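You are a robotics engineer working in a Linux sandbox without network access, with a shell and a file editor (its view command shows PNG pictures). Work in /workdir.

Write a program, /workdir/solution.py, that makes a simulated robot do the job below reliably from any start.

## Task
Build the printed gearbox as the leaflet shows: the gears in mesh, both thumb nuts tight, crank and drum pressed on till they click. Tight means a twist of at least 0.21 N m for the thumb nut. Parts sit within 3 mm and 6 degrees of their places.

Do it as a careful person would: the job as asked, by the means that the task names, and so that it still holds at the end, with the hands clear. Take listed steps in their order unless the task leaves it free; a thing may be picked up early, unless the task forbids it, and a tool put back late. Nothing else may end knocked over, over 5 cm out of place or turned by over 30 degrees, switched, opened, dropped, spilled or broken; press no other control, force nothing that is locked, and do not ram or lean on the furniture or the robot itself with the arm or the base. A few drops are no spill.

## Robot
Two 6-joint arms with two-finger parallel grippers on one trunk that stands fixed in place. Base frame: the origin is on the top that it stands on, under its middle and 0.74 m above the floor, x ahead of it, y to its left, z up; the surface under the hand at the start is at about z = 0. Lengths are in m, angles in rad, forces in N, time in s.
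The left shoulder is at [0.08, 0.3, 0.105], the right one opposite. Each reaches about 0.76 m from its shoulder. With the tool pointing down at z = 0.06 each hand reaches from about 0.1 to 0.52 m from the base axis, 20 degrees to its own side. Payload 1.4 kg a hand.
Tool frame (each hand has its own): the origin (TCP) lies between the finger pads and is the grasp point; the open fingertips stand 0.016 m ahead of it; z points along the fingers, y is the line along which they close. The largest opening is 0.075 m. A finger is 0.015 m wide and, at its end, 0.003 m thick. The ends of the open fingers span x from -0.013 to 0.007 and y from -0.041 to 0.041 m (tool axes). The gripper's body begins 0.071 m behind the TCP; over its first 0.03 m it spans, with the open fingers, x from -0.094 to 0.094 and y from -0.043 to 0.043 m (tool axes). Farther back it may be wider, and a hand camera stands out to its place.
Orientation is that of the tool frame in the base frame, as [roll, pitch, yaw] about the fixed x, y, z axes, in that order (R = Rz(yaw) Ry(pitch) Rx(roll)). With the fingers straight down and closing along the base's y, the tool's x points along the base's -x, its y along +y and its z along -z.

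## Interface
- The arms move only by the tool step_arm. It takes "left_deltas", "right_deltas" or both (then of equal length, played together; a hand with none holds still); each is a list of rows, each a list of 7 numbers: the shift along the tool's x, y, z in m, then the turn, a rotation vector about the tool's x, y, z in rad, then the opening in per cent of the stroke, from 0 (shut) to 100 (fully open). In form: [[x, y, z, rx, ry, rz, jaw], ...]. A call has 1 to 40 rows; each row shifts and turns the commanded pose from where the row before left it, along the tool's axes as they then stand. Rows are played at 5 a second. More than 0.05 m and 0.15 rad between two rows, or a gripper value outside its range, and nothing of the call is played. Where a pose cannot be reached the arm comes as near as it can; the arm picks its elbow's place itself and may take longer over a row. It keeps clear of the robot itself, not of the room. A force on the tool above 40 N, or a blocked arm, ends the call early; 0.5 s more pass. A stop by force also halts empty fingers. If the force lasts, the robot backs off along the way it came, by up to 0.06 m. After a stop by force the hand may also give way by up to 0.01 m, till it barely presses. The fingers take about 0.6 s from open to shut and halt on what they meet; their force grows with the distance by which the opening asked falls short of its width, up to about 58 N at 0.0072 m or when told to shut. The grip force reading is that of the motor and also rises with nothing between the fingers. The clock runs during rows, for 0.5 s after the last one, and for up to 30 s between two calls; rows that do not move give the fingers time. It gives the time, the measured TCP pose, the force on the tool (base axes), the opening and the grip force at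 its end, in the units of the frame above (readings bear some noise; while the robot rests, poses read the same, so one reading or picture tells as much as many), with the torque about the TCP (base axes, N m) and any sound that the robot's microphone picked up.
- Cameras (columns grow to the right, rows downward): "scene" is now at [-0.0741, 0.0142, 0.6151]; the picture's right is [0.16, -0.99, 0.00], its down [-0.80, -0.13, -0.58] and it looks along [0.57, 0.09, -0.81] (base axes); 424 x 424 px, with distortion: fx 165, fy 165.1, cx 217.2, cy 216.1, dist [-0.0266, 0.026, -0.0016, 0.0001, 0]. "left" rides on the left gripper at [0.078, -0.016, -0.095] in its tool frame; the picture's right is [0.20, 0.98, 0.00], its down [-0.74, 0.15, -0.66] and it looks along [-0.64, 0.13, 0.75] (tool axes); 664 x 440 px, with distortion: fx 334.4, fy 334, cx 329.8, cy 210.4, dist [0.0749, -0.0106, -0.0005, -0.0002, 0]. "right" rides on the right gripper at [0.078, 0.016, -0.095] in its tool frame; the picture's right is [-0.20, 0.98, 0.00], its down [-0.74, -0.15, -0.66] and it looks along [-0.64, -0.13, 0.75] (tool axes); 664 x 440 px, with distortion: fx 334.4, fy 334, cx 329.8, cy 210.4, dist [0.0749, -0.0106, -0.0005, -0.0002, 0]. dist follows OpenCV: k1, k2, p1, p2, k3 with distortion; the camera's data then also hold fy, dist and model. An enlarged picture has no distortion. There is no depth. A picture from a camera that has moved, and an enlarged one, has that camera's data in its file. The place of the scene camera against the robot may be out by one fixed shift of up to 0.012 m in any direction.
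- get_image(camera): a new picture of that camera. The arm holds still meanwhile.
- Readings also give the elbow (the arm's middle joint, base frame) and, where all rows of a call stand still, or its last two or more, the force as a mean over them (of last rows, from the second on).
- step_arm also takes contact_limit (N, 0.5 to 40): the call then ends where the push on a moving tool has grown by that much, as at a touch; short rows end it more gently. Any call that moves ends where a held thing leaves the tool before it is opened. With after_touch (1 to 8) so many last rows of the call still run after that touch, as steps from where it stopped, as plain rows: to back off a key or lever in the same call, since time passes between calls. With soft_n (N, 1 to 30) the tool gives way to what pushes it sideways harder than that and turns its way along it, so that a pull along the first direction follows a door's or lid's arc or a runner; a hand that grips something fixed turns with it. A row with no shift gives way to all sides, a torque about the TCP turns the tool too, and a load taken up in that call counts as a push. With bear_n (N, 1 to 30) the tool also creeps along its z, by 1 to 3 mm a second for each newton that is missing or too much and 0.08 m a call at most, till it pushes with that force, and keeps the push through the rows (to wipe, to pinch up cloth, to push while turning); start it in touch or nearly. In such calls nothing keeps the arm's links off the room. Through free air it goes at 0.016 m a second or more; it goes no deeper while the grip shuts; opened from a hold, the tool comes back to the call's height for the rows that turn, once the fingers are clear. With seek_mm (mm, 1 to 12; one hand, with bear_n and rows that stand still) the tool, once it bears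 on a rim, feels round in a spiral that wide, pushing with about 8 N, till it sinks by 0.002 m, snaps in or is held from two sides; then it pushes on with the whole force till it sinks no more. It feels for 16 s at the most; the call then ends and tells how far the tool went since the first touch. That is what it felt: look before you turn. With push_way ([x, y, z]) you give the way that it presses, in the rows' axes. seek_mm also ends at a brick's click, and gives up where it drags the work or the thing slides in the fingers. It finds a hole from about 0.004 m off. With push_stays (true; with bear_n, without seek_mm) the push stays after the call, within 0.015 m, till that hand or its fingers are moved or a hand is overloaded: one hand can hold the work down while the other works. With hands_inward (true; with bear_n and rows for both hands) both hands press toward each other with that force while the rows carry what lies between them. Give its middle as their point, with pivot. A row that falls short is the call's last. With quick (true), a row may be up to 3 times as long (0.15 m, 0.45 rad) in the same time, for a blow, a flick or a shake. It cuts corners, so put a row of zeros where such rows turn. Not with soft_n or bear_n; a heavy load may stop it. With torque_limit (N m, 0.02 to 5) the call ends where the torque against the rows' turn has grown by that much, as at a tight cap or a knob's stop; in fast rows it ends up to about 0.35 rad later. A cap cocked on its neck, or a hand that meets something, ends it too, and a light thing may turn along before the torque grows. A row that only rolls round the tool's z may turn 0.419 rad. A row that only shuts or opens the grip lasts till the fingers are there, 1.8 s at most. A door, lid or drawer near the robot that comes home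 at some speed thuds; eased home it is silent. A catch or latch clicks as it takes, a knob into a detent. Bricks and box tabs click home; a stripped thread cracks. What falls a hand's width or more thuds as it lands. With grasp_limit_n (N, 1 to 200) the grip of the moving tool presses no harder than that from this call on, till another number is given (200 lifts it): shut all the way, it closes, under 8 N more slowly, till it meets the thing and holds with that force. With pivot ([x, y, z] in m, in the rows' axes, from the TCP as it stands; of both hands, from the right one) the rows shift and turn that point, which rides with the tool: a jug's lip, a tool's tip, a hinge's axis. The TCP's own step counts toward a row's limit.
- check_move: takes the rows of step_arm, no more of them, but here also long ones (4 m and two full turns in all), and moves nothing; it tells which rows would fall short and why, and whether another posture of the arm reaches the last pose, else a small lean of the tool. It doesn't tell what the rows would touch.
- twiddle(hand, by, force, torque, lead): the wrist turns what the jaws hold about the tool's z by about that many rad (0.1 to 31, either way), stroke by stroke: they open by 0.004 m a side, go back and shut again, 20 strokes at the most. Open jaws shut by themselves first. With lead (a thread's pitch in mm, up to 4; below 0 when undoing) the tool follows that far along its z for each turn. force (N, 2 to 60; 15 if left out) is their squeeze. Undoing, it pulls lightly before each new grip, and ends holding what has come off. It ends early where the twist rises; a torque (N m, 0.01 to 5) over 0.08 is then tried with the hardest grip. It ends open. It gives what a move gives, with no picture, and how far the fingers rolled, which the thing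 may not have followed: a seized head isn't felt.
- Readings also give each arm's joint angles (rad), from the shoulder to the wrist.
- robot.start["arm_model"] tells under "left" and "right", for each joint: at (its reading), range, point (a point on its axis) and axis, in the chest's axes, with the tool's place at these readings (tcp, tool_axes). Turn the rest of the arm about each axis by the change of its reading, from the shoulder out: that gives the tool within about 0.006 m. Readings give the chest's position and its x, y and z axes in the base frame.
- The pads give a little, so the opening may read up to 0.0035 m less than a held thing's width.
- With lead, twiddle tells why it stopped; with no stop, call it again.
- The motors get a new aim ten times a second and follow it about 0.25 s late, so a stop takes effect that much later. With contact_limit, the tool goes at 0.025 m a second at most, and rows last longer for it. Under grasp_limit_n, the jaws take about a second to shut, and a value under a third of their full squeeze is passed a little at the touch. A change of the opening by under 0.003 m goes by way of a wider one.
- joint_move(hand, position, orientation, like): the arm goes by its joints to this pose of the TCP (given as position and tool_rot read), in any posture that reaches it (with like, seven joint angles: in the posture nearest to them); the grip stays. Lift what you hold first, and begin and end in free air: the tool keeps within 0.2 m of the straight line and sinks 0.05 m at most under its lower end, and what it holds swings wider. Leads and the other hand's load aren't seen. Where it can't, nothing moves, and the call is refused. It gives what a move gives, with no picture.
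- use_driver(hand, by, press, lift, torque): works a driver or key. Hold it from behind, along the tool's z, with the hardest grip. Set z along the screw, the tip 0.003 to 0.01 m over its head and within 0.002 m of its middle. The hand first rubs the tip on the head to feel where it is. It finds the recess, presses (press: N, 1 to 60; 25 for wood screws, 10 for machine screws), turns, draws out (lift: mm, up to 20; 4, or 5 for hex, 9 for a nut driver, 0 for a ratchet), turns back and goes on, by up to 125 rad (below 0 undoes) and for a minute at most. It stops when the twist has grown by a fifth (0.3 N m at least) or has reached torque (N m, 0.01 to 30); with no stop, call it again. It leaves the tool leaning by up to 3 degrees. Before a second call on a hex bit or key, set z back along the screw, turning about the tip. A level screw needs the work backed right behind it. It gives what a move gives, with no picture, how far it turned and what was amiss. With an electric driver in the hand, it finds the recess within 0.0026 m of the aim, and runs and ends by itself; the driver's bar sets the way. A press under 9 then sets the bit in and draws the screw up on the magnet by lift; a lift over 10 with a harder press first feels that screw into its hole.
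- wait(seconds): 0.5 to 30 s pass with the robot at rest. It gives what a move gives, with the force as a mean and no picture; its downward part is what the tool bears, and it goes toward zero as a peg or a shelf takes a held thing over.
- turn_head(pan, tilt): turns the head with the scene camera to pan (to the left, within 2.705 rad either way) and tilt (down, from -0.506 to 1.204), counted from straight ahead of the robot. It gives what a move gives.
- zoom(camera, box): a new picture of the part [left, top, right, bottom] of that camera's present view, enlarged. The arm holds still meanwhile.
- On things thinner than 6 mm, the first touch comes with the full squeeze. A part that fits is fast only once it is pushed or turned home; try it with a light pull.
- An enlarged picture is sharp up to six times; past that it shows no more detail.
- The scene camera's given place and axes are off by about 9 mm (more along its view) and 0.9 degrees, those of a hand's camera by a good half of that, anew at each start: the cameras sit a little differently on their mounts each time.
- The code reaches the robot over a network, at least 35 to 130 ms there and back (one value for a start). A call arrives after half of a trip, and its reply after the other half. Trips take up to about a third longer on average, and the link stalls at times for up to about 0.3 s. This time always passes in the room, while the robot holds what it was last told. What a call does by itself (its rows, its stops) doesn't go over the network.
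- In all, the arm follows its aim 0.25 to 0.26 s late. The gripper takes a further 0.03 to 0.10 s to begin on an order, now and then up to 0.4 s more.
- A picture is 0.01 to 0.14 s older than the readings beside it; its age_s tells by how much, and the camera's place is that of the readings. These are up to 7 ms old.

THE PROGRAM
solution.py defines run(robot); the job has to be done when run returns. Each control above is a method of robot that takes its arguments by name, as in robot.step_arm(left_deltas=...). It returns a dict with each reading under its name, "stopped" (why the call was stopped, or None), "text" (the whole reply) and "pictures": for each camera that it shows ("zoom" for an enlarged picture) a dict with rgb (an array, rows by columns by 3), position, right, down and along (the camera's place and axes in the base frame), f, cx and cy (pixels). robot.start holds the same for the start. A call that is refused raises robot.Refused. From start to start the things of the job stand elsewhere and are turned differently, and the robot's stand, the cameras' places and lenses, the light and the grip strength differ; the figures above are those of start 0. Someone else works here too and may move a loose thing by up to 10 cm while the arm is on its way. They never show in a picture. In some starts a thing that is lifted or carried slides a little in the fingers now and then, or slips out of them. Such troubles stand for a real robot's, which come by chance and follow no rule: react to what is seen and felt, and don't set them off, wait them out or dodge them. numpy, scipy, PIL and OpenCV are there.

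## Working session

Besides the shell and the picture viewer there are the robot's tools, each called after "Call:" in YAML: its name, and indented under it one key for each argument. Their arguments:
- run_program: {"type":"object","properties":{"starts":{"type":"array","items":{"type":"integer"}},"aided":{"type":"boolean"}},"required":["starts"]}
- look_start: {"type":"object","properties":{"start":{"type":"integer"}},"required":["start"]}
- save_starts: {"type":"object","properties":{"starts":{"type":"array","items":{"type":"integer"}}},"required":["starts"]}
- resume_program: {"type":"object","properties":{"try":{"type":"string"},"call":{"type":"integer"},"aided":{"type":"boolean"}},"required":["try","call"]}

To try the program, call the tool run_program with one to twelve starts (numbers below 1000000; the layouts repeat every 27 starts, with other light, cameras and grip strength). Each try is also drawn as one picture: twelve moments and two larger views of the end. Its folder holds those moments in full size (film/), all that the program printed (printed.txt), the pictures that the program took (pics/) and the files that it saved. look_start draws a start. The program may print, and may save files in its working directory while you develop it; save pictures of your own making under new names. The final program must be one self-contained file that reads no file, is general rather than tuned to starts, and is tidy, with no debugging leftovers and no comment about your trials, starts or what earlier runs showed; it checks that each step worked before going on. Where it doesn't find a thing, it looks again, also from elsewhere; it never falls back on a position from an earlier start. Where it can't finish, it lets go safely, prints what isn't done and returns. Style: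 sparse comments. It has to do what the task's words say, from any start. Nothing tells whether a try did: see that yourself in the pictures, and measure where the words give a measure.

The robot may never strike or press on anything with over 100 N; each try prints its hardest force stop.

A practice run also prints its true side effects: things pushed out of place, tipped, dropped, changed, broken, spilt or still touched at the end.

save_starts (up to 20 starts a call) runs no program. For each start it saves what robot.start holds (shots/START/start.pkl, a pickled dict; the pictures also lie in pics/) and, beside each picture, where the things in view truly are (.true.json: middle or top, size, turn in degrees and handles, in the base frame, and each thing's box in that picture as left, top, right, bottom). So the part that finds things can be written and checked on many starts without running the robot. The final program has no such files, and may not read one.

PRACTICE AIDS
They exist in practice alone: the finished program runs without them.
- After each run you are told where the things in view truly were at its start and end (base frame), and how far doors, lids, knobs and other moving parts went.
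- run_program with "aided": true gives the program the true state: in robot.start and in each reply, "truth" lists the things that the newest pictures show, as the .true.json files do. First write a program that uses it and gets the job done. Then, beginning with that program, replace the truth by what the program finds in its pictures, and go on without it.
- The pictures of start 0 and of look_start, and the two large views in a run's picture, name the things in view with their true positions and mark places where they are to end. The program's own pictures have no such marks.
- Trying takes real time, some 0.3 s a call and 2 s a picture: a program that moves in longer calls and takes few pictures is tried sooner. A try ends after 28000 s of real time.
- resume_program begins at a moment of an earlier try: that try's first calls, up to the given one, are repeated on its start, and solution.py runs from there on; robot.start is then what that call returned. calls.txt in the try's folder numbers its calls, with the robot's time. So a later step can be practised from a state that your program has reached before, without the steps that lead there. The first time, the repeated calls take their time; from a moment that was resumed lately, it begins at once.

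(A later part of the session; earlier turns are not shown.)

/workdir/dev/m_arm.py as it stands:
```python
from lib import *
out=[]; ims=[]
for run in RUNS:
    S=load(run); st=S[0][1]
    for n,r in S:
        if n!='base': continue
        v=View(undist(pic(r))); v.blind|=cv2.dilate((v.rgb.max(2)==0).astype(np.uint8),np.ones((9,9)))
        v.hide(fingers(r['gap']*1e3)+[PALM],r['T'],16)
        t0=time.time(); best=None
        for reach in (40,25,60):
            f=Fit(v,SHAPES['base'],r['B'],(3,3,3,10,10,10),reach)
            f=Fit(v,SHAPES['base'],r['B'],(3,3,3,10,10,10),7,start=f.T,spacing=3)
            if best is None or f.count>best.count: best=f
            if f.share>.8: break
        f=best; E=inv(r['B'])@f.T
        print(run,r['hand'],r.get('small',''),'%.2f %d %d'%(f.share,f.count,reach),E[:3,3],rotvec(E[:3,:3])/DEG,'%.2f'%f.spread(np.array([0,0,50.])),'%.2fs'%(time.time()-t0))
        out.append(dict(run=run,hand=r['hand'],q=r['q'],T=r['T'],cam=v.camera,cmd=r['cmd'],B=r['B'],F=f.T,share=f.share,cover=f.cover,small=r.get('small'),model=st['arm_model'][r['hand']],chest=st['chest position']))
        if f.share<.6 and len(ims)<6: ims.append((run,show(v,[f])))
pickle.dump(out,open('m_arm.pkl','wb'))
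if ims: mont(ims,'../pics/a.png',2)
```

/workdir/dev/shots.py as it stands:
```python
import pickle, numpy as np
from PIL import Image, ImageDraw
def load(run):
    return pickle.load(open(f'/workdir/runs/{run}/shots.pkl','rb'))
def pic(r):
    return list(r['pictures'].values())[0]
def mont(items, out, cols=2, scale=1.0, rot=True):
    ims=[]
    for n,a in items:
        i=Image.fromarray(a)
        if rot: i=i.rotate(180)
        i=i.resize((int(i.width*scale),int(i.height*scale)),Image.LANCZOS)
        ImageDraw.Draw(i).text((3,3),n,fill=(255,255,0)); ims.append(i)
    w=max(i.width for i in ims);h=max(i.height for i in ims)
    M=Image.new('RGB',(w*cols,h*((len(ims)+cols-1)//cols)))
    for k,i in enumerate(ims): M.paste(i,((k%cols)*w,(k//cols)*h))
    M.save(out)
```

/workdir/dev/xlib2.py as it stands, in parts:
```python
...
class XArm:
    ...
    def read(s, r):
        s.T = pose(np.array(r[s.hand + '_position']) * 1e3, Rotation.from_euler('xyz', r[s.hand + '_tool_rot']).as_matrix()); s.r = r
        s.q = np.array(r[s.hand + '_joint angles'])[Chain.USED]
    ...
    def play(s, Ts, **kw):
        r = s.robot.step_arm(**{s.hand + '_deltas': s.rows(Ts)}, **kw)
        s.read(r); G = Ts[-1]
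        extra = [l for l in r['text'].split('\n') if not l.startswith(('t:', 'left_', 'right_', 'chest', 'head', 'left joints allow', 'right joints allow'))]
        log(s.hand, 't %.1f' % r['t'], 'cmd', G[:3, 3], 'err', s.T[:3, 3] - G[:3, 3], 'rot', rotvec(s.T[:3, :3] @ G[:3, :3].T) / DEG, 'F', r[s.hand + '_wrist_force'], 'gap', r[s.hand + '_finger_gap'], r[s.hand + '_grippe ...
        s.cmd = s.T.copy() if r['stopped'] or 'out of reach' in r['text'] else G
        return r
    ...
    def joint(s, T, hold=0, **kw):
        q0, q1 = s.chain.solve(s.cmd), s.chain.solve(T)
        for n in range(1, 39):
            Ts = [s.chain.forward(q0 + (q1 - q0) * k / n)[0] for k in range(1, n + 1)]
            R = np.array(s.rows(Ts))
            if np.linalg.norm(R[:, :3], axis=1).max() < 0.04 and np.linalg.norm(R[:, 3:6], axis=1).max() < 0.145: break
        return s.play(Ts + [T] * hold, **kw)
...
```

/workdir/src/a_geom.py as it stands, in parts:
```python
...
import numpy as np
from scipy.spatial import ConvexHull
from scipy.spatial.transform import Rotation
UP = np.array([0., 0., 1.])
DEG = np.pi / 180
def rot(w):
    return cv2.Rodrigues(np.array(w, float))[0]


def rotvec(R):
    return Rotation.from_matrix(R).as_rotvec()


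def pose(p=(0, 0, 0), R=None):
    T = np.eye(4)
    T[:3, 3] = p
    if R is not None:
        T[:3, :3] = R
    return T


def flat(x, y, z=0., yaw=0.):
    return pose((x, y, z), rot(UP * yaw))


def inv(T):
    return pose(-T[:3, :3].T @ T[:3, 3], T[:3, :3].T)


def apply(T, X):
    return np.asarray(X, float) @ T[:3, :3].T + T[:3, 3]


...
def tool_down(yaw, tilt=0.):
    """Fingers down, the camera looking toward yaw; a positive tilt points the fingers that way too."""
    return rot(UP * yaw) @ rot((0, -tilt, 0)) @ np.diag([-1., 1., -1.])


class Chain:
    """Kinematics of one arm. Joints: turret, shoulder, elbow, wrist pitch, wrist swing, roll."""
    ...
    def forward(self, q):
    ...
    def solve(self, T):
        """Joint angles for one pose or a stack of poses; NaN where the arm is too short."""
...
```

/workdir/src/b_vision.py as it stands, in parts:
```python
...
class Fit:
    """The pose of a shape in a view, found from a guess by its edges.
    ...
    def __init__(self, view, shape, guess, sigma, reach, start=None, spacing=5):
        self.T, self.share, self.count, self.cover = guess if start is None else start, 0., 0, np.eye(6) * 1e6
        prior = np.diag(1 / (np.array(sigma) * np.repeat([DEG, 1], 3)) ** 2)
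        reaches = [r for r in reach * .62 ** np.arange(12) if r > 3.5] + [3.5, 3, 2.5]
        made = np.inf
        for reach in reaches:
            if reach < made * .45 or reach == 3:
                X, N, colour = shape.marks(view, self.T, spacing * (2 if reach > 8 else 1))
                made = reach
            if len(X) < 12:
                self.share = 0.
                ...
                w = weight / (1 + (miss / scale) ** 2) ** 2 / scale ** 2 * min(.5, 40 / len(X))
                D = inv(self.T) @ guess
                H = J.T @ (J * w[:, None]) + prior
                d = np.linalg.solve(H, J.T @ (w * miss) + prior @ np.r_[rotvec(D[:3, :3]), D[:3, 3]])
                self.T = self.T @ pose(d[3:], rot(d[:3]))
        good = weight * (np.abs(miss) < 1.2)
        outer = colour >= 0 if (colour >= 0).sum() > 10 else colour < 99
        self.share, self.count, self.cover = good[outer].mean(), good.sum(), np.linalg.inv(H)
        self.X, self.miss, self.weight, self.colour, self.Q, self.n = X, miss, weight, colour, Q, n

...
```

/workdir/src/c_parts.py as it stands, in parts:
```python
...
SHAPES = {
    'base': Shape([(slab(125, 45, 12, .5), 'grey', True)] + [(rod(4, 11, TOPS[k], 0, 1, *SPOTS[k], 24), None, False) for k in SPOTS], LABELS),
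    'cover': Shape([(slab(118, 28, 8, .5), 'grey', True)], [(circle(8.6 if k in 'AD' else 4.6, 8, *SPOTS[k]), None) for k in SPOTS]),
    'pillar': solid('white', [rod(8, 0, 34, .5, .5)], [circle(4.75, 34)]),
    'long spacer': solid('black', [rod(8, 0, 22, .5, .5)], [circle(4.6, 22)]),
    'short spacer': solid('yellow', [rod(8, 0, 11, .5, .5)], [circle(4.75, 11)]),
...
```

View /workdir/pics/a.png

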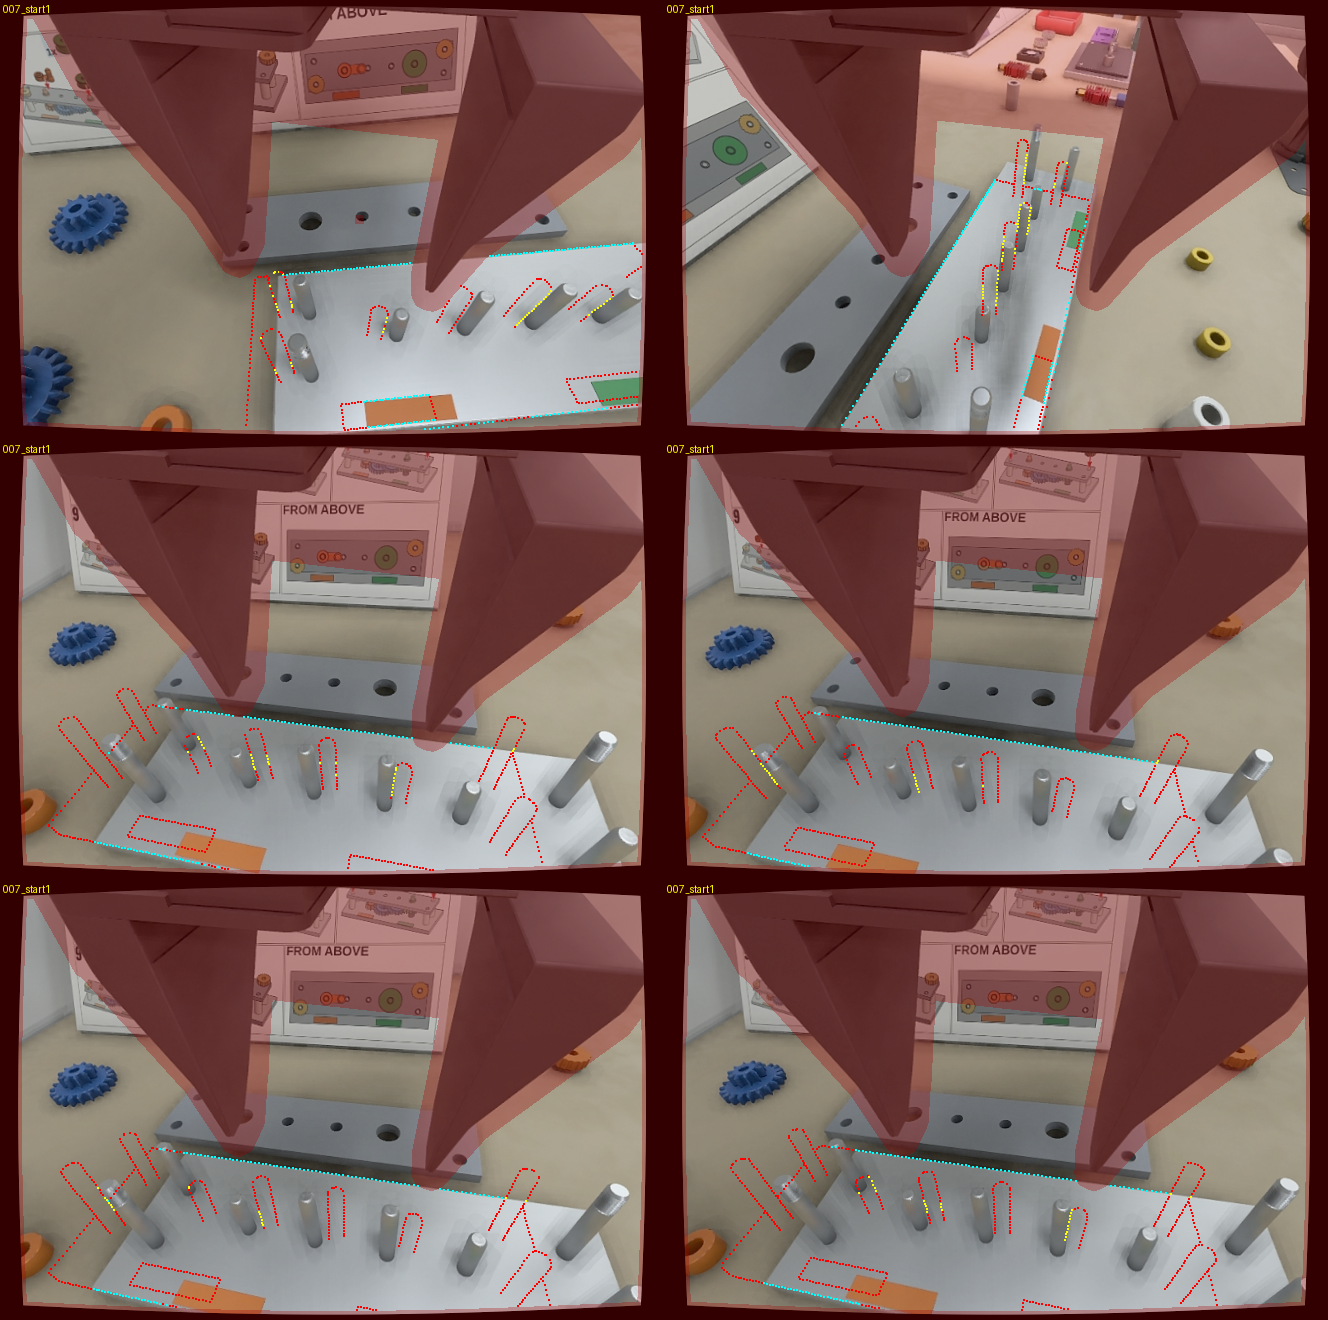

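```bash
cd /workdir && sed -i 's/^PALM = .*/PALM = box((-95, 12), (-56, 56), (-68, -90))/' src/c_parts.py && python - <<'E'
s=open('src/b_vision.py').read()
s=s.replace("""        self.T, self.share, self.count, self.cover = guess if start is None else start, 0., 0, np.eye(6) * 1e6
""","""        self.T, self.share, self.count, self.support, self.cover = guess if start is None else start, 0., 0, 0., np.eye(6) * 1e6
""")
s=s.replace("""        self.X, self.miss,""","""        borne, offered = (J.T @ (J * w[:, None]) for w in (good, np.ones(len(J))))
        self.support = eigh(borne + 20 * prior, offered + 40 * prior, eigvals_only=True)[0]
        self.X, self.miss,""")
open('src/b_vision.py','w').write(s)
s=open('src/a_geom.py').read()
s=s.replace("from scipy.spatial import ConvexHull","from scipy.linalg import eigh\nfrom scipy.spatial import ConvexHull")
open('src/a_geom.py','w').write(s)
E
cd dev && python - <<'E'
s=open('m_arm.py').read()
s=s.replace("""        for reach in (40,25,60):
            f=Fit(v,SHAPES['base'],r['B'],(3,3,3,10,10,10),reach)
            f=Fit(v,SHAPES['base'],r['B'],(3,3,3,10,10,10),7,start=f.T,spacing=3)
            if best is None or f.count>best.count: best=f
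            if f.share>.8: break""","""        for reach,du in enumerate((None,0,-14,14,-28,28)):
            if du is None and (run,r['hand']) not in last: continue
            f=Fit(v,SHAPES['base'],r['B'],(3,3,3,20,20,20),30,start=last[run,r['hand']] if du is None else r['B']@pose((du,0,0)))
            f=Fit(v,SHAPES['base'],r['B'],(3,3,3,20,20,20),7,start=f.T,spacing=3)
            if best is None or f.count>best.count: best=f
            if f.support>.4: break
        if best.support>.3: last[run,r['hand']]=best.T""").replace("out=[];","last={};out=[];").replace("'%.2f %d %d'%(f.share,f.count,reach)","'%.2f sup %.2f %d %d'%(f.share,f.support,f.count,reach)").replace("f.share<.6","f.support<.3").replace("share=f.share","share=f.support")
open('m_arm.py','w').write(s)
E
python m_arm.py > /tmp/a.txt; grep -v '(' /tmp/a.txt | cut -c5-
```

```text
start1 left  0.86 sup 0.61 393 1 [18.97  3.53 10.31] [ 3.84 -3.46  0.22] 0.25 0.12s
start1 left  0.96 sup 0.71 401 0 [23.47  4.38 14.44] [ 3.5  -3.96 -0.06] 0.35 0.11s
start1 left  0.92 sup 0.67 333 0 [22.78  2.26  9.43] [ 3.03 -3.93  0.16] 0.37 0.15s
start1 left  0.86 sup 0.48 371 0 [26.06  0.62 10.91] [ 3.4  -4.81  0.37] 0.20 0.17s
start1 left  0.83 sup 0.19 311 5 [21.88  4.41 13.72] [ 2.57 -3.22  0.21] 0.67 0.57s
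start1 left  0.65 sup 0.05 185 5 [18.59 13.14  7.43] [ 0.3  -2.13  1.34] 0.88 0.62s
start1 left  0.78 sup 0.52 272 0 [23.85  2.52 12.41] [ 3.37 -4.26  0.13] 0.25 0.14s
start1 right  0.69 sup 0.48 238 1 [11.82  3.55 -4.47] [-1.41 -1.23  0.44] 0.54 0.15s
start1 right  0.67 sup 0.33 160 5 [ 9.48  2.22 -3.62] [-1.3  -0.91  0.52] 0.67 0.45s
start1 right  0.76 sup 0.38 223 5 [10.68  3.74 -3.32] [-1.27 -1.09  0.64] 0.51 0.54s
start1 right  0.70 sup 0.46 390 0 [12.42  3.1  -4.06] [-1.01 -2.02  0.27] 0.22 0.14s
start1 right  0.78 sup 0.34 152 5 [ 7.78  2.06 -2.6 ] [-1.4  -0.86  0.4 ] 0.87 0.42s
start1 right  0.71 sup 0.35 212 5 [11.46  4.8  -4.29] [-0.85 -1.38  0.21] 0.38 0.50s
start1 right  0.63 sup 0.35 177 5 [10.02 -0.15 -4.13] [-1.23 -0.99  0.81] 0.55 0.47s
start6 left  0.78 sup 0.06 239 5 [-6.87 -6.38  5.53] [-0.88  2.29  0.58] 0.87 0.57s
start6 left  0.76 sup 0.15 167 5 [-9.26 -7.06 10.44] [1.29 0.99 1.  ] 1.00 0.40s
start6 left  0.73 sup 0.08 235 5 [-9.22 -3.36  7.84] [1.23 2.93 0.32] 0.44 0.53s
start6 left  0.93 sup 0.41 228 1 [-9.4  -4.47  9.17] [-3.09  2.39  0.01] 0.46 0.08s
start6 left  0.90 sup 0.52 216 0 [-8.57 -3.57 10.31] [-3.25  2.42 -0.04] 0.49 0.08s
start6 left  0.85 sup 0.47 341 0 [-11.14  -0.81   5.3 ] [-1.88  4.1  -0.38] 0.28 0.10s
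start6 left  0.79 sup 0.12 239 5 [-7.07 -5.13  7.12] [ 1.02  3.54 -0.33] 0.76 0.62s
start6 right  0.86 sup 0.50 236 1 [ 5.88 -0.71 -0.33] [ 1.48 -1.13 -0.81] 0.38 0.10s
start6 right  0.84 sup 0.25 302 5 [10.63  4.65 -0.92] [ 1.93  0.01 -0.45] 0.56 0.61s
start6 right  0.74 sup 0.44 227 0 [6.17 0.82 2.03] [ 1.86 -1.45 -0.39] 0.55 0.09s
start6 right  0.97 sup 0.43 255 0 [8.36 6.74 2.11] [ 1.85 -0.92 -0.47] 0.61 0.13s
start6 right  0.79 sup 0.45 274 0 [ 5.46  1.12 -0.67] [ 1.6  -1.1  -0.63] 0.50 0.11s
start8 left  0.99 sup 0.51 331 1 [ 2.72 -5.84  2.84] [-0.88 -0.78  3.06] 0.22 0.10s
start8 left  0.99 sup 0.67 267 0 [ 0.4  -7.11  1.26] [-1.25 -1.37  2.56] 0.50 0.12s
start8 left  0.85 sup 0.58 302 0 [ 0.16 -3.96  2.65] [-0.75 -0.8   3.12] 0.27 0.16s
start8 left  0.72 sup 0.42 306 0 [ 4.27 -6.4   1.44] [-0.81 -1.18  2.69] 0.29 0.17s
start8 left  0.83 sup 0.60 387 0 [ 2.09 -1.62  3.15] [-0.8  -0.96  2.98] 0.26 0.15s
start8 left  0.83 sup 0.40 268 0 [ 4.43 -1.44  2.24] [-0.56 -1.13  2.64] 0.38 0.11s
start8 left  0.92 sup 0.35 261 5 [  1.19 -11.19   1.07] [-0.85 -0.92  2.85] 0.39 0.61s
start8 right  0.86 sup 0.37 245 5 [-16.23   0.34   7.46] [1.07 1.9  3.34] 0.50 0.61s
start8 right  0.87 sup 0.38 225 5 [-18.08   2.05   7.34] [0.93 1.87 3.17] 0.49 0.62s
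start3 left  0.88 sup 0.48 302 1 [ 1.5  -2.75 -2.86] [-0.83 -1.54  2.52] 0.27 0.10s
start3 left  0.84 sup 0.47 258 0 [-0.17  3.76 -0.44] [ 0.06 -1.6   2.36] 0.64 0.10s
start3 left  0.86 sup 0.59 259 0 [ 3.43 -4.52 -3.33] [-1.02 -1.89  2.13] 0.53 0.10s
start3 left  0.74 sup 0.45 361 0 [ 3.39 -3.42 -2.94] [-0.49 -2.26  1.99] 0.31 0.14s
start3 left  0.85 sup 0.43 199 0 [ 1.49  3.73 -1.13] [ 0.06 -1.31  2.32] 0.65 0.09s
start3 left  0.72 sup 0.41 199 0 [ 0.72  1.44 -1.03] [ 0.25 -1.66  2.02] 0.56 0.09s
start3 left  0.69 sup 0.42 256 0 [ 2.38 -1.84 -1.93] [-0.21 -1.65  2.01] 0.27 0.10s
start3 right  0.91 sup 0.28 226 5 [ 1.11  7.6  10.51] [-1.29  1.16  1.85] 0.57 0.52s
start3 right  0.81 sup 0.47 378 1 [5.41 2.83 9.84] [-1.89  0.72  1.47] 0.22 0.14s
start3 right  0.82 sup 0.37 248 5 [1.74 1.45 9.62] [-2.04  1.32  1.61] 0.31 0.53s
start12 left  0.69 sup 0.48 273 1 [-8.63 17.13  8.84] [2.9  3.15 0.95] 0.28 0.15s
start12 left  0.86 sup 0.55 276 0 [-4.06 14.89 16.23] [2.63 3.18 0.94] 0.36 0.12s
start12 left  0.89 sup 0.63 200 0 [-6.58  9.21  4.08] [1.18 3.89 0.74] 0.55 0.12s
start12 left  0.69 sup 0.49 396 0 [-8.55 19.95 12.03] [3.05 3.06 0.9 ] 0.22 0.18s
start12 left  0.89 sup 0.56 214 0 [-8.64 10.19  5.86] [1.76 3.93 1.08] 0.45 0.08s
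start12 left  0.88 sup 0.54 265 0 [-7.1  14.31 13.4 ] [2.41 3.54 0.87] 0.44 0.09s
start12 left  0.80 sup 0.46 238 0 [-10.93  16.41   3.31] [2.5  3.68 1.09] 0.52 0.08s
start12 right  0.57 sup 0.39 123 5 [  0.34 -10.54  -1.36] [-3.29 -1.32 -3.01] 0.91 0.34s
start12 right  0.54 sup 0.16 160 5 [ 11.39 -11.88  -4.53] [-1.6  -2.19 -2.61] 0.77 0.49s
start12 right  0.41 sup 0.08 133 5 [ 6.52 -6.66 -4.98] [ 0.73 -2.86 -2.14] 1.03 0.57s
start12 right  0.49 sup 0.19 207 5 [10.44 -6.81 -8.76] [-2.03 -3.27 -2.48] 0.74 0.57s
start12 right  0.79 sup 0.36 247 5 [ 5.01 -5.24 -4.87] [-2.42 -2.34 -3.06] 0.51 0.74s
start12 right  0.50 sup 0.21 133 5 [14.53 -7.53 -8.32] [-1.53 -3.02 -2.51] 0.82 0.47s
start12 right  0.55 sup 0.19 161 5 [ 4.02 -7.24 -4.92] [-1.92 -2.51 -2.83] 0.63 0.55s
start13 left  0.82 sup 0.36 196 5 [ 6.75 -4.92 -3.4 ] [-1.35 -1.63 -0.24] 0.64 0.55s
start13 left  0.83 sup 0.37 263 5 [ 7.34 -3.48 -0.68] [-1.1  -1.63 -0.62] 0.57 0.76s
start13 left  0.99 sup 0.74 209 0 [ 7.72 -5.41 -3.55] [-1.14 -2.03 -0.56] 0.84 0.12s
start13 left  0.84 sup 0.52 277 0 [ 8.93 -3.48  1.95] [-0.43 -1.99 -0.75] 0.49 0.14s
start13 left  0.77 sup 0.51 343 0 [ 6.54 -2.5   1.82] [-0.64 -1.68 -0.18] 0.30 0.17s
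start13 left  0.81 sup 0.31 257 5 [ 8.08 -5.17 -1.66] [-1.35 -1.52 -0.81] 0.62 0.73s
start13 left  0.90 sup 0.54 316 0 [ 7.59 -2.69  1.38] [-0.59 -1.9  -0.3 ] 0.29 0.09s
start13 right  0.85 sup 0.37 206 5 [-20.48   3.21  -2.82] [0.43 3.44 1.84] 0.61 0.41s
start13 right  0.73 sup 0.49 307 0 [-10.89  -0.38  -2.75] [0.25 2.81 1.73] 0.28 0.15s
start13 right  0.72 sup 0.37 273 5 [-12.18   1.12  -1.9 ] [0.29 2.72 1.65] 0.25 0.69s
start13 right  0.72 sup 0.45 321 0 [-10.21  -3.87  -1.47] [-0.18  2.71  1.9 ] 0.33 0.11s
start13 right  1.00 sup 0.42 295 0 [-6.44 -2.01 -2.01] [-0.17  2.23  1.59] 0.21 0.09s
start13 right  0.97 sup 0.46 245 0 [-12.75   2.1   -1.2 ] [0.18 2.64 1.86] 0.43 0.09s
start16 left  0.18 sup 0.07 62 5 [ 8.09 -8.35  5.57] [-0.57 -1.24 -0.07] 0.62 0.42s
start16 left  0.96 sup 0.40 180 2 [ -3.68 -28.55   1.77] [-4.3  -2.34  7.01] 0.71 0.14s
start16 left  0.73 sup 0.54 266 1 [ 7.69 -2.39  7.21] [-2.03 -2.35  7.61] 0.27 0.17s
start16 left  0.97 sup 0.48 155 1 [10.69 19.35  8.86] [ 0.51 -2.65  6.54] 0.93 0.13s
start16 left  0.88 sup 0.54 392 1 [13.52  4.16 10.85] [-1.42 -3.49  7.12] 0.35 0.20s
start16 left  0.79 sup 0.40 195 1 [  4.56 -22.51   2.88] [-3.64 -3.46  6.86] 0.65 0.15s
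start16 left  0.78 sup 0.49 233 0 [  3.81 -18.62   5.1 ] [-2.83 -2.7   7.6 ] 0.53 0.08s
start16 right  0.73 sup 0.43 262 1 [-6.8   0.62 23.2 ] [1.65 2.9  0.24] 0.46 0.09s
```

```bash
cd /workdir/dev && cat > m_arm2.py <<'E'
from lib import *
from scipy.optimize import least_squares
D=[d for d in pickle.load(open('m_arm.pkl','rb')) if d['share']>.3]
def loads(T,P,A):
    # rough gravity torques
    masses=[(1.4,(P[1]+P[2])/2,1),(1.0,(P[2]+P[3])/2,2),(.4,P[3],2),(.4,P[4],3),(.9,apply(T,(-40,0,-110)),5)]
    return np.array([sum(m*np.cross(c-P[j],-UP*9.81)@A[j]/1e3 for m,c,k in masses if k>=j) for j in range(6)])
def fitarm(G,use,sig):
    ch=Chain(G[0]['model'],np.array(G[0]['chest'])*1e3)
    for d in G:
        d['fk'],P,A=ch.forward(d['q']); d['tau']=loads(d['fk'],P,A); d['mount']=inv(d['fk'])@d['cam']
    def pred(x,d):
        q=d['q']+x[:6]*DEG+x[6:12]*DEG*d['tau']
        cam=ch.forward(q)[0]@d['mount']@pose(x[12:15],rot(x[15:18]*DEG))
        B=d['B']@flat(x[18],x[19],x[21],x[20]*DEG)
        F=d['cam']@inv(cam)@B; E=inv(d['F'])@F
        return np.r_[rotvec(E[:3,:3]),E[:3,3]]
    def res(x,G):
        out=[x/sig]
        for d in G:
            C=d['cover']*.25+np.diag([(.1*DEG)**2]*3+[.3**2]*3); out.append(np.linalg.solve(np.linalg.cholesky(C),pred(x,d)))
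        return np.concatenate(out)
    x=least_squares(res,np.zeros(22),args=([G[i] for i in use],)).x
    return x,[pred(x,d) for d in G]
def at(e,d):
    p=apply(inv(d['F']),d['T'][:3,3]); return np.r_[e[:3]/DEG,e[3:]+np.cross(e[:3],p)]
if __name__=='__main__':
  for label,sig in (('offsets',[2]*6+[1e-3]*6),('offs+sag',[2]*6+[.3]*6)):
    sig=np.r_[sig,[3]*3,[.4]*3,.4,.4,.3,.1]; allr=[]; loo=[]
    for key in sorted({(d['run'],d['hand']) for d in D}):
        G=[d for d in D if (d['run'],d['hand'])==key and d['small'] is None]
        if len(G)<4: continue
        x,es=fitarm(G,range(len(G)),sig); R=np.array([at(e,d) for e,d in zip(es,G)]); allr.append(R)
        L=np.array([at(fitarm(G,[j for j in range(len(G)) if j!=i],sig)[1][i],G[i]) for i in range(len(G))]); loo.append(L)
        if label!='offsets': print(key,len(G),'off',x[:6],'sag',x[7:10],'mnt',x[12:18],'rms',R.std(0))
    print(label,'rms',np.sqrt((np.vstack(allr)**2).mean(0)),'loo',np.sqrt((np.vstack(loo)**2).mean(0)))
  print('tau',G[0]['tau'])
E
time python m_arm2.py; grep '(' /tmp/a.txt | grep -E 'start(1|8|12|3) left' | cut -c5-
```

```text
offsets rms [0.17 0.2  0.16 0.77 0.62 0.74] loo [0.3  0.31 0.19 1.35 1.   0.97]
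('007_start1', 'left') 5 off [-2.07  4.31 -4.34  3.22  0.43 -1.52] sag [-0.11  0.6   0.61] mnt [-2.57  4.2  -3.2  -0.41  0.    0.2 ] rms [0.06 0.03 0.13 0.75 0.33 0.56]
('007_start1', 'right') 7 off [ 1.07 -3.82  3.09 -4.27  0.01  1.08] sag [ 0.22  0.1  -0.36] mnt [ 1.52  8.19 -6.84  0.56 -0.06 -0.06] rms [0.13 0.09 0.18 0.66 0.71 0.21]
('007_start6', 'right') 4 off [ 0.16 -0.88 -0.82  1.29  1.33 -1.08] sag [ 0.16 -0.08  0.1 ] mnt [ 2.41 -0.68 -5.45  0.03  0.05 -0.15] rms [0.07 0.06 0.12 0.15 0.52 0.36]
('007_start8', 'left') 7 off [ 0.83 -0.79 -0.31 -1.11  1.11 -2.54] sag [0.06 0.24 0.02] mnt [ 0.22  2.86  1.68  0.07 -0.07  0.1 ] rms [0.09 0.18 0.13 0.56 0.43 0.34]
('008_start12', 'left') 7 off [-1.88  2.56 -1.4   1.75  0.17 -0.35] sag [-0.16  0.33 -0.07] mnt [-3.46 -0.9  -0.12  0.83 -0.19  0.08] rms [0.15 0.23 0.11 0.31 0.9  0.62]
('008_start13', 'left') 7 off [-0.43 -0.15 -1.38 -0.43  1.49  0.19] sag [0.01 0.4  0.09] mnt [-1.6   2.3  -3.17  0.05  0.33  0.32] rms [0.18 0.2  0.13 0.3  0.66 0.36]
('008_start13', 'right') 6 off [-0.77 -0.11 -1.75  2.33  1.16  1.8 ] sag [0.06 0.27 0.29] mnt [ 7.08  4.77 -8.21  0.13  0.17 -0.07] rms [0.15 0.06 0.1  0.25 0.37 0.37]
('008_start16', 'left') 6 off [ 2.55 -2.48 -1.02 -0.97  2.84 -5.84] sag [0.17 0.21 0.46] mnt [ 4.47 -3.94 10.73  0.68  0.35  0.45] rms [0.3  0.22 0.22 1.64 0.59 0.62]
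('008_start3', 'left') 7 off [ 0.29 -1.06 -1.67 -1.6   1.02 -2.25] sag [0.11 0.6  0.13] mnt [-4.27  3.99 -7.05 -0.06  0.33  0.69] rms [0.07 0.29 0.2  0.56 0.34 0.68]
offs+sag rms [0.16 0.19 0.16 0.72 0.6  0.49] loo [0.31 0.29 0.19 1.29 1.23 0.76]
start1 left (4, 0, 0) 0.94 sup 0.52 354 0 [25.72  0.49 10.18] [ 3.35 -4.68  0.34] 0.20 0.16s
start1 left (0, 4, 0) 0.91 sup 0.50 357 0 [25.36  1.   11.13] [ 3.47 -4.78  0.33] 0.20 0.16s
start1 left (-4, 0, 0) 0.88 sup 0.49 363 0 [27.11 -0.3  11.63] [ 3.44 -4.78  0.13] 0.20 0.16s
start1 left (0, -4, 0) 0.91 sup 0.52 363 0 [27.59 -0.86 10.44] [ 3.32 -4.72  0.02] 0.20 0.10s
start1 left (0, 0, 6) 0.97 sup 0.55 348 0 [27.78 -0.97 10.33] [ 3.31 -4.71  0.03] 0.21 0.14s
start1 left (0, 0, -6) 0.90 sup 0.50 362 0 [27.25 -0.62 11.02] [ 3.4  -4.75  0.06] 0.21 0.17s
start8 left (4, 0, 0) 0.73 sup 0.43 297 0 [ 3.24 -5.39  1.01] [-0.79 -1.15  2.95] 0.30 0.14s
start8 left (0, 4, 0) 0.73 sup 0.42 295 0 [ 3.11 -5.31  1.31] [-0.74 -1.15  2.89] 0.29 0.13s
start8 left (-4, 0, 0) 0.72 sup 0.42 300 0 [ 4.34 -5.6   1.42] [-0.71 -1.16  2.63] 0.29 0.16s
start8 left (0, -4, 0) 0.73 sup 0.41 305 0 [ 4.68 -6.31  1.08] [-0.82 -1.17  2.64] 0.29 0.14s
start8 left (0, 0, 6) 0.73 sup 0.44 292 0 [ 4.66 -6.27  1.27] [-0.75 -1.16  2.63] 0.31 0.15s
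start8 left (0, 0, -6) 0.73 sup 0.40 300 0 [ 4.15 -6.24  1.14] [-0.83 -1.14  2.72] 0.30 0.14s
start3 left (4, 0, 0) 0.75 sup 0.47 346 0 [ 1.69 -3.15 -3.46] [-0.62 -2.18  2.25] 0.31 0.14s
start3 left (0, 4, 0) 0.74 sup 0.46 350 0 [ 1.4  -2.95 -2.68] [-0.5  -2.21  2.21] 0.30 0.13s
start3 left (-4, 0, 0) 0.73 sup 0.46 363 0 [ 2.97 -3.42 -2.87] [-0.47 -2.22  1.96] 0.30 0.15s
start3 left (0, -4, 0) 0.74 sup 0.46 361 0 [ 3.05 -3.61 -3.14] [-0.52 -2.2   1.95] 0.31 0.13s
start3 left (0, 0, 6) 0.75 sup 0.47 347 0 [ 2.96 -3.72 -3.21] [-0.58 -2.18  1.99] 0.32 0.13s
start3 left (0, 0, -6) 0.74 sup 0.48 357 0 [ 3.07 -4.03 -3.49] [-0.62 -2.18  2.02] 0.31 0.13s
start12 left (4, 0, 0) 0.70 sup 0.49 400 0 [-9.45 19.21 11.49] [3.02 3.06 1.1 ] 0.21 0.18s
start12 left (0, 4, 0) 0.69 sup 0.49 404 0 [-9.45 18.94 11.99] [3.   3.14 1.11] 0.21 0.17s
start12 left (-4, 0, 0) 0.69 sup 0.49 420 0 [-8.38 20.25 12.3 ] [3.04 3.15 0.87] 0.21 0.19s
start12 left (0, -4, 0) 0.70 sup 0.49 411 0 [-8.28 20.49 12.01] [3.03 3.06 0.9 ] 0.21 0.13s
start12 left (0, 0, 6) 0.70 sup 0.48 381 0 [-8.43 20.58 11.82] [3.03 2.98 0.91] 0.23 0.11s
start12 left (0, 0, -6) 0.69 sup 0.48 401 0 [-8.34 20.23 11.55] [3.   3.03 0.94] 0.22 0.11sTraceback (most recent call last):
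  File "/workdir/dev/m_arm2.py", line 37, in <module>
    print('tau',G[0]['tau'])
                ~~~~^^^^^^^
KeyError: 'tau'

real	1m38.311s
user	1m37.647s
sys	0m0.128s
```

```bash
cd /workdir
cat > dev/x5.py <<'E'
def run(robot):
    out = []
    for h, sy in (('left', 1), ('right', -1)):
        a = XArm(robot, h)
        a.joint(pose((330, sy * 130, 150), tool_down(-sy * .3, .2)), hold=1)
        def go(q, tag, hold=0):
            T = a.chain.forward(q)[0]; r = a.play([T] + [T] * hold); out.append((h, tag, q.copy(), a.chain.solve(a.T), a.q, r['t'], r[h + '_wrist_force'], r[h + '_torque']))
        q0 = a.chain.solve(a.cmd)
        for k in [.2, .4, .6, .8, 1, 1.2, 1.4, 1.6, 2, 2, 1.8, 1.6, 1.4, 1.2, 1, .8, .6, .4, .2, 0, -.4, -1, -1, 1, -1, 0, .5, 0, -.5]:
            go(q0 + k * DEG * np.array([1, 1, -1, 1, 1, 1]), 'all%g' % k)
        for w in (1, 3, 10):
            r = robot.wait(seconds=w); a.read(r); out.append((h, 'wait', out[-1][2], a.chain.solve(a.T), a.q, r['t'], r[h + '_wrist_force'], r[h + '_torque']))
        a.joint(pose((250, sy * 330, 160), tool_down(0)), hold=1)
    pickle.dump(out, open('ctl.pkl', 'wb'))
E
cat src/a_geom.py dev/xlib2.py dev/x5.py > solution.py
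```

```text
(no output)
```

Call:
run_program:
  starts: [1,8]

```text
start 1: the program ran to its end; ended at 83 s after 68 calls; force stops 0; side effects: none; picture: runs/010_start1/film.png
truly, at the start (base frame, m): gearbox base middle [0.332, 0.017, 0.033], turned -90.0 degrees; pillar middle [0.616, -0.148, 0.017], turned -19.0 degrees; pillar middle [0.242, -0.146, 0.017], turned -123.0 degrees; pillar middle [0.218, 0.081, 0.017], turned -164.0 degrees; pillar middle [0.415, -0.246, 0.017], turned -179.0 degrees; short spacer middle [0.197, 0.02, 0.006], turned -163.0 degrees; short spacer middle [0.199, -0.052, 0.006], turned -26.0 degrees; long spacer middle [0.257, -0.203, 0.011], turned 49.0 degrees; double gear middle [0.32, 0.286, 0.011], turned 116.0 degrees; double gear middle [0.444, 0.29, 0.011], turned -171.0 degrees; input pinion middle [0.338, 0.36, 0.028], turned 152.0 degrees; output gear middle [0.183, 0.315, 0.017], turned 73.0 degrees; gearbox cover middle [0.422, 0.062, 0.004], turned -90.0 degrees; thumb nut middle [0.535, -0.141, 0.007], turned -10.0 degrees; thumb nut middle [0.089, -0.14, 0.007], turned 108.0 degrees; crank middle [0.288, 0.205, 0.015], turned 140.0 degrees
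truly, at the end (base frame, m): gearbox base middle [0.332, 0.017, 0.033], turned -90.0 degrees; pillar middle [0.616, -0.148, 0.017], turned -19.0 degrees; pillar middle [0.242, -0.146, 0.017], turned -123.0 degrees; pillar middle [0.218, 0.081, 0.017], turned -164.0 degrees; pillar middle [0.415, -0.246, 0.017], turned -179.0 degrees; short spacer middle [0.197, 0.02, 0.006], turned -163.0 degrees; short spacer middle [0.199, -0.052, 0.006], turned -26.0 degrees; long spacer middle [0.257, -0.203, 0.011], turned 49.0 degrees; double gear middle [0.32, 0.286, 0.011], turned 116.0 degrees; double gear middle [0.444, 0.29, 0.011], turned -171.0 degrees; input pinion middle [0.338, 0.36, 0.028], turned 152.0 degrees; output gear middle [0.183, 0.315, 0.017], turned 73.0 degrees; gearbox cover middle [0.422, 0.062, 0.004], turned -90.0 degrees; thumb nut middle [0.535, -0.141, 0.007], turned -10.0 degrees; thumb nut middle [0.089, -0.14, 0.007], turned 108.0 degrees; crank middle [0.288, 0.205, 0.015], turned 140.0 degrees

start 8: the program ran to its end; ended at 89 s after 68 calls; force stops 0; side effects: none; picture: runs/010_start8/film.png
truly, at the start (base frame, m): gearbox base middle [0.321, 0.183, 0.033], turned -87.0 degrees; pillar middle [0.344, 0.015, 0.017], turned -152.0 degrees; pillar middle [0.415, -0.073, 0.017], turned -178.0 degrees; pillar middle [0.173, -0.024, 0.017], turned -162.0 degrees; pillar middle [0.426, -0.193, 0.017], turned -158.0 degrees; short spacer middle [0.32, -0.117, 0.006], turned 117.0 degrees; long spacer middle [0.188, -0.106, 0.011], turned 152.0 degrees; double gear middle [0.183, 0.301, 0.011], turned -61.0 degrees; input pinion middle [0.429, 0.489, 0.028], turned -95.0 degrees; output gear middle [0.203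, 0.118, 0.017], turned -55.0 degrees; gearbox cover middle [0.453, 0.162, 0.004], turned -81.0 degrees; thumb nut middle [0.383, -0.119, 0.007], turned 54.0 degrees; thumb nut middle [0.356, -0.042, 0.007], turned 1.0 degrees; crank middle [0.384, 0.408, 0.015], turned 28.0 degrees; burnt hot end middle [0.435, -0.265, 0.007], turned -90.0 degrees; cooling fan middle [0.445, -0.35, 0.005], turned -90.0 degrees
truly, at the end (base frame, m): gearbox base middle [0.321, 0.183, 0.033], turned -87.0 degrees; pillar middle [0.344, 0.015, 0.017], turned -152.0 degrees; pillar middle [0.415, -0.073, 0.017], turned -178.0 degrees; pillar middle [0.173, -0.024, 0.017], turned -162.0 degrees; pillar middle [0.426, -0.193, 0.017], turned -158.0 degrees; short spacer middle [0.32, -0.117, 0.006], turned 117.0 degrees; long spacer middle [0.188, -0.106, 0.011], turned 152.0 degrees; double gear middle [0.183, 0.301, 0.011], turned -61.0 degrees; double gear middle [0.163, 0.417, 0.011], turned 133.0 degrees; input pinion middle [0.429, 0.489, 0.028], turned -95.0 degrees; output gear middle [0.203, 0.118, 0.017], turned -55.0 degrees; gearbox cover middle [0.453, 0.162, 0.004], turned -81.0 degrees; thumb nut middle [0.383, -0.119, 0.007], turned 54.0 degrees; thumb nut middle [0.356, -0.042, 0.007], turned 1.0 degrees; crank middle [0.384, 0.408, 0.015], turned 28.0 degrees; winding drum middle [0.267, 0.41, 0.009], turned -176.0 degrees
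```

```bash
cd /workdir/dev && cat > t1.py <<'E'
from lib import *
import matplotlib; matplotlib.use('Agg'); import matplotlib.pyplot as plt
E
python t1.py 2>&1 | tail -1; cat > t1.py <<'E'
from lib import *
for run,hand in (('010_start1','left'),('010_start8','right')):
  o=[x for x in pickle.load(open(f'../runs/{run}/ctl.pkl','rb')) if x[0]==hand]
  q0=o[0][2]-.2*DEG*np.array([1,1,-1,1,1,1]); sg=np.array([1,1,-1,1,1,1])
  for h,tag,qc,qs,qr,t,F,M in o: print(h[0],'%8s'%tag,(qs-q0)/DEG*sg,np.array(F))
E
python t1.py
```

```text
ModuleNotFoundError: No module named 'matplotlib'
l   all0.2 [ 0.3   0.2   0.06  0.42 -0.11 -0.28] [ 2.2 -1.3  1.3]
l   all0.4 [ 0.33  0.2   0.06  0.43 -0.08 -0.13] [2.1 0.  0.2]
l   all0.6 [0.56 0.32 0.13 0.5  0.35 0.1 ] [-1.4  1.4 -2. ]
l   all0.8 [0.81 0.32 0.12 0.37 0.4  0.23] [-0.8  1.2 -0.4]
l     all1 [0.78 0.61 0.57 0.54 0.42 0.31] [-2.7  2.1 -1.2]
l   all1.2 [1.2  1.   1.03 0.86 0.65 0.62] [-2.3  2.1 -1.7]
l   all1.4 [1.23 1.04 1.11 1.05 0.79 0.66] [-2.3  1.7 -1.7]
l   all1.6 [1.37 1.23 1.4  1.18 0.84 0.91] [-1.8  2.4 -2.6]
l     all2 [1.87 1.56 1.63 1.45 1.34 1.32] [-2.5  1.8 -1.6]
l     all2 [1.84 1.66 1.74 1.58 1.31 1.35] [-2.8  2.2 -2.5]
l   all1.8 [1.79 1.52 1.62 1.48 1.34 1.29] [-0.9  0.4 -0.5]
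l   all1.6 [1.62 1.53 1.67 1.53 1.35 1.35] [-3.7  1.8 -2. ]
l   all1.4 [1.47 1.57 1.75 1.56 1.34 1.32] [0.  0.1 0.2]
l   all1.2 [1.37 1.46 1.6  1.48 1.21 1.21] [ 1.7 -1.   0.6]
l     all1 [1.04 1.41 1.32 1.43 1.18 1.29] [ 2.3 -2.9  1.5]
l   all0.8 [0.94 1.27 1.18 1.42 1.16 1.19] [ 1.8 -2.1  0.4]
l   all0.6 [0.71 0.53 0.37 0.83 1.02 0.94] [ 2.2 -1.5  1.5]
l   all0.4 [0.48 0.56 0.19 0.61 0.98 0.71] [ 3.1 -1.9  1. ]
l   all0.2 [0.19 0.37 0.11 0.55 0.61 0.41] [ 2.  -1.4  0.2]
l     all0 [0.08 0.33 0.08 0.47 0.5  0.31] [ 2.2 -1.8  1.2]
l  all-0.4 [-0.26 -0.14 -0.46 -0.04  0.39  0.07] [ 1.9 -2.6  1.2]
l    all-1 [-0.91 -1.09 -1.34 -0.82 -0.42 -0.56] [ 2.2 -2.1  2. ]
l    all-1 [-0.99 -1.02 -1.28 -0.82 -0.62 -0.64] [-0.8 -0.2 -1.1]
l     all1 [ 1.07  0.46  0.39 -0.01  0.47  0.45] [-2.5  2.2 -1.1]
l    all-1 [-1.03 -0.88 -1.12 -0.45 -0.35 -0.33] [ 3.2 -2.2  1. ]
l     all0 [-0.09 -0.39 -0.45 -0.64 -0.42 -0.31] [-0.8  2.  -1.6]
l   all0.5 [ 0.44 -0.04 -0.16 -0.33  0.1   0.1 ] [-2.8  2.  -1.7]
l     all0 [ 0.17 -0.05 -0.03 -0.07  0.13  0.07] [ 2.1 -1.4  1.5]
l  all-0.5 [-0.31 -0.19 -0.38 -0.11  0.07  0.01] [ 2.1 -1.5  1. ]
l     wait [-0.33 -0.18 -0.34 -0.09  0.08  0.04] [ 1.9 -1.4  1.3]
l     wait [-0.35 -0.18 -0.33 -0.07  0.08  0.02] [ 1.9 -1.7  0.6]
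l     wait [-0.42 -0.25 -0.34 -0.1  -0.03 -0.05] [ 1.2 -1.   0.1]
r   all0.2 [-0.07 -0.03 -0.12  0.46 -0.39 -0.75] [3.1 0.8 0.4]
r   all0.4 [ 0.13 -0.03 -0.1   0.41  0.03 -0.28] [ 0.7 -0.5 -1.8]
r   all0.6 [ 0.4   0.15 -0.09  0.41  0.21 -0.06] [-2.  -2.4 -2.8]
r   all0.8 [0.46 0.3  0.16 0.53 0.33 0.01] [-2.7 -1.7 -1.6]
r     all1 [0.81 0.31 0.24 0.42 0.54 0.23] [-2.9 -2.2 -1.7]
r   all1.2 [0.96 0.73 0.78 0.82 0.66 0.27] [-2.2 -3.1 -2.2]
r   all1.4 [1.04 0.86 0.91 0.93 0.64 0.35] [-1.7 -0.6 -0.1]
r   all1.6 [1.57 1.58 1.58 1.31 1.13 0.73] [-2.1 -2.2 -3.2]
r     all2 [1.86 2.08 1.99 1.63 1.45 1.43] [-0.9 -0.7 -0.6]
r     all2 [1.87 2.07 2.01 1.68 1.56 1.45] [0.8 0.3 1.1]
r   all1.8 [1.87 2.04 1.94 1.65 1.56 1.44] [ 1.1  0.1 -0.9]
r   all1.6 [1.72 1.97 1.95 1.73 1.55 1.41] [ 0.9  0.7 -0.4]
r   all1.4 [1.56 1.33 1.23 1.64 1.55 1.42] [2.2 2.  1.2]
r   all1.2 [1.13 1.36 1.08 1.56 1.46 1.4 ] [3.5 1.7 0.7]
r     all1 [0.98 1.2  0.94 1.41 1.32 1.35] [2.8 1.3 1.4]
r   all0.8 [0.79 1.23 0.95 1.37 1.23 1.16] [2.2 1.3 0.3]
r   all0.6 [0.83 0.62 0.3  0.8  1.27 1.18] [2.9 2.6 0.8]
r   all0.4 [0.64 0.47 0.23 0.63 1.03 1.09] [2.9 2.9 1.4]
r   all0.2 [0.45 0.34 0.14 0.5  0.81 0.95] [4.3 2.3 1.7]
r     all0 [ 0.35  0.16 -0.26  0.15  0.79  0.96] [2.2 1.8 2.2]
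r  all-0.4 [-0.34 -0.16 -0.3   0.03 -0.03 -0.07] [2.3 2.4 2.1]
r    all-1 [-1.   -0.84 -1.09 -0.75 -0.59 -0.42] [2.1 1.4 1.6]
r    all-1 [-1.   -0.84 -1.09 -0.9  -0.69 -0.54] [1.6 0.7 0.7]
r     all1 [ 0.68  0.33  0.11 -0.09  0.26 -0.2 ] [-3.1 -3.  -1.4]
r    all-1 [-1.01 -0.99 -1.19 -0.52 -0.34 -0.42] [2.3 1.6 2.5]
r     all0 [-0.29 -0.48 -0.57 -0.65 -0.32 -0.62] [-1.4 -1.6 -1.7]
r   all0.5 [ 0.56  0.   -0.18 -0.18  0.24 -0.15] [-2.3 -2.  -1.9]
r     all0 [-0.03  0.06 -0.08 -0.08  0.28 -0.17] [1.1 0.7 1.9]
r  all-0.5 [-0.27 -0.25 -0.7  -0.33  0.26 -0.18] [3.  2.5 1.1]
r     wait [-0.32 -0.41 -0.84 -0.45  0.17 -0.23] [2.6 1.9 0.9]
r     wait [-0.34 -0.45 -0.92 -0.48  0.16 -0.25] [2.8 2.1 1.1]
r     wait [-0.34 -0.48 -0.93 -0.47  0.16 -0.26] [0.7 1.6 1.6]
```

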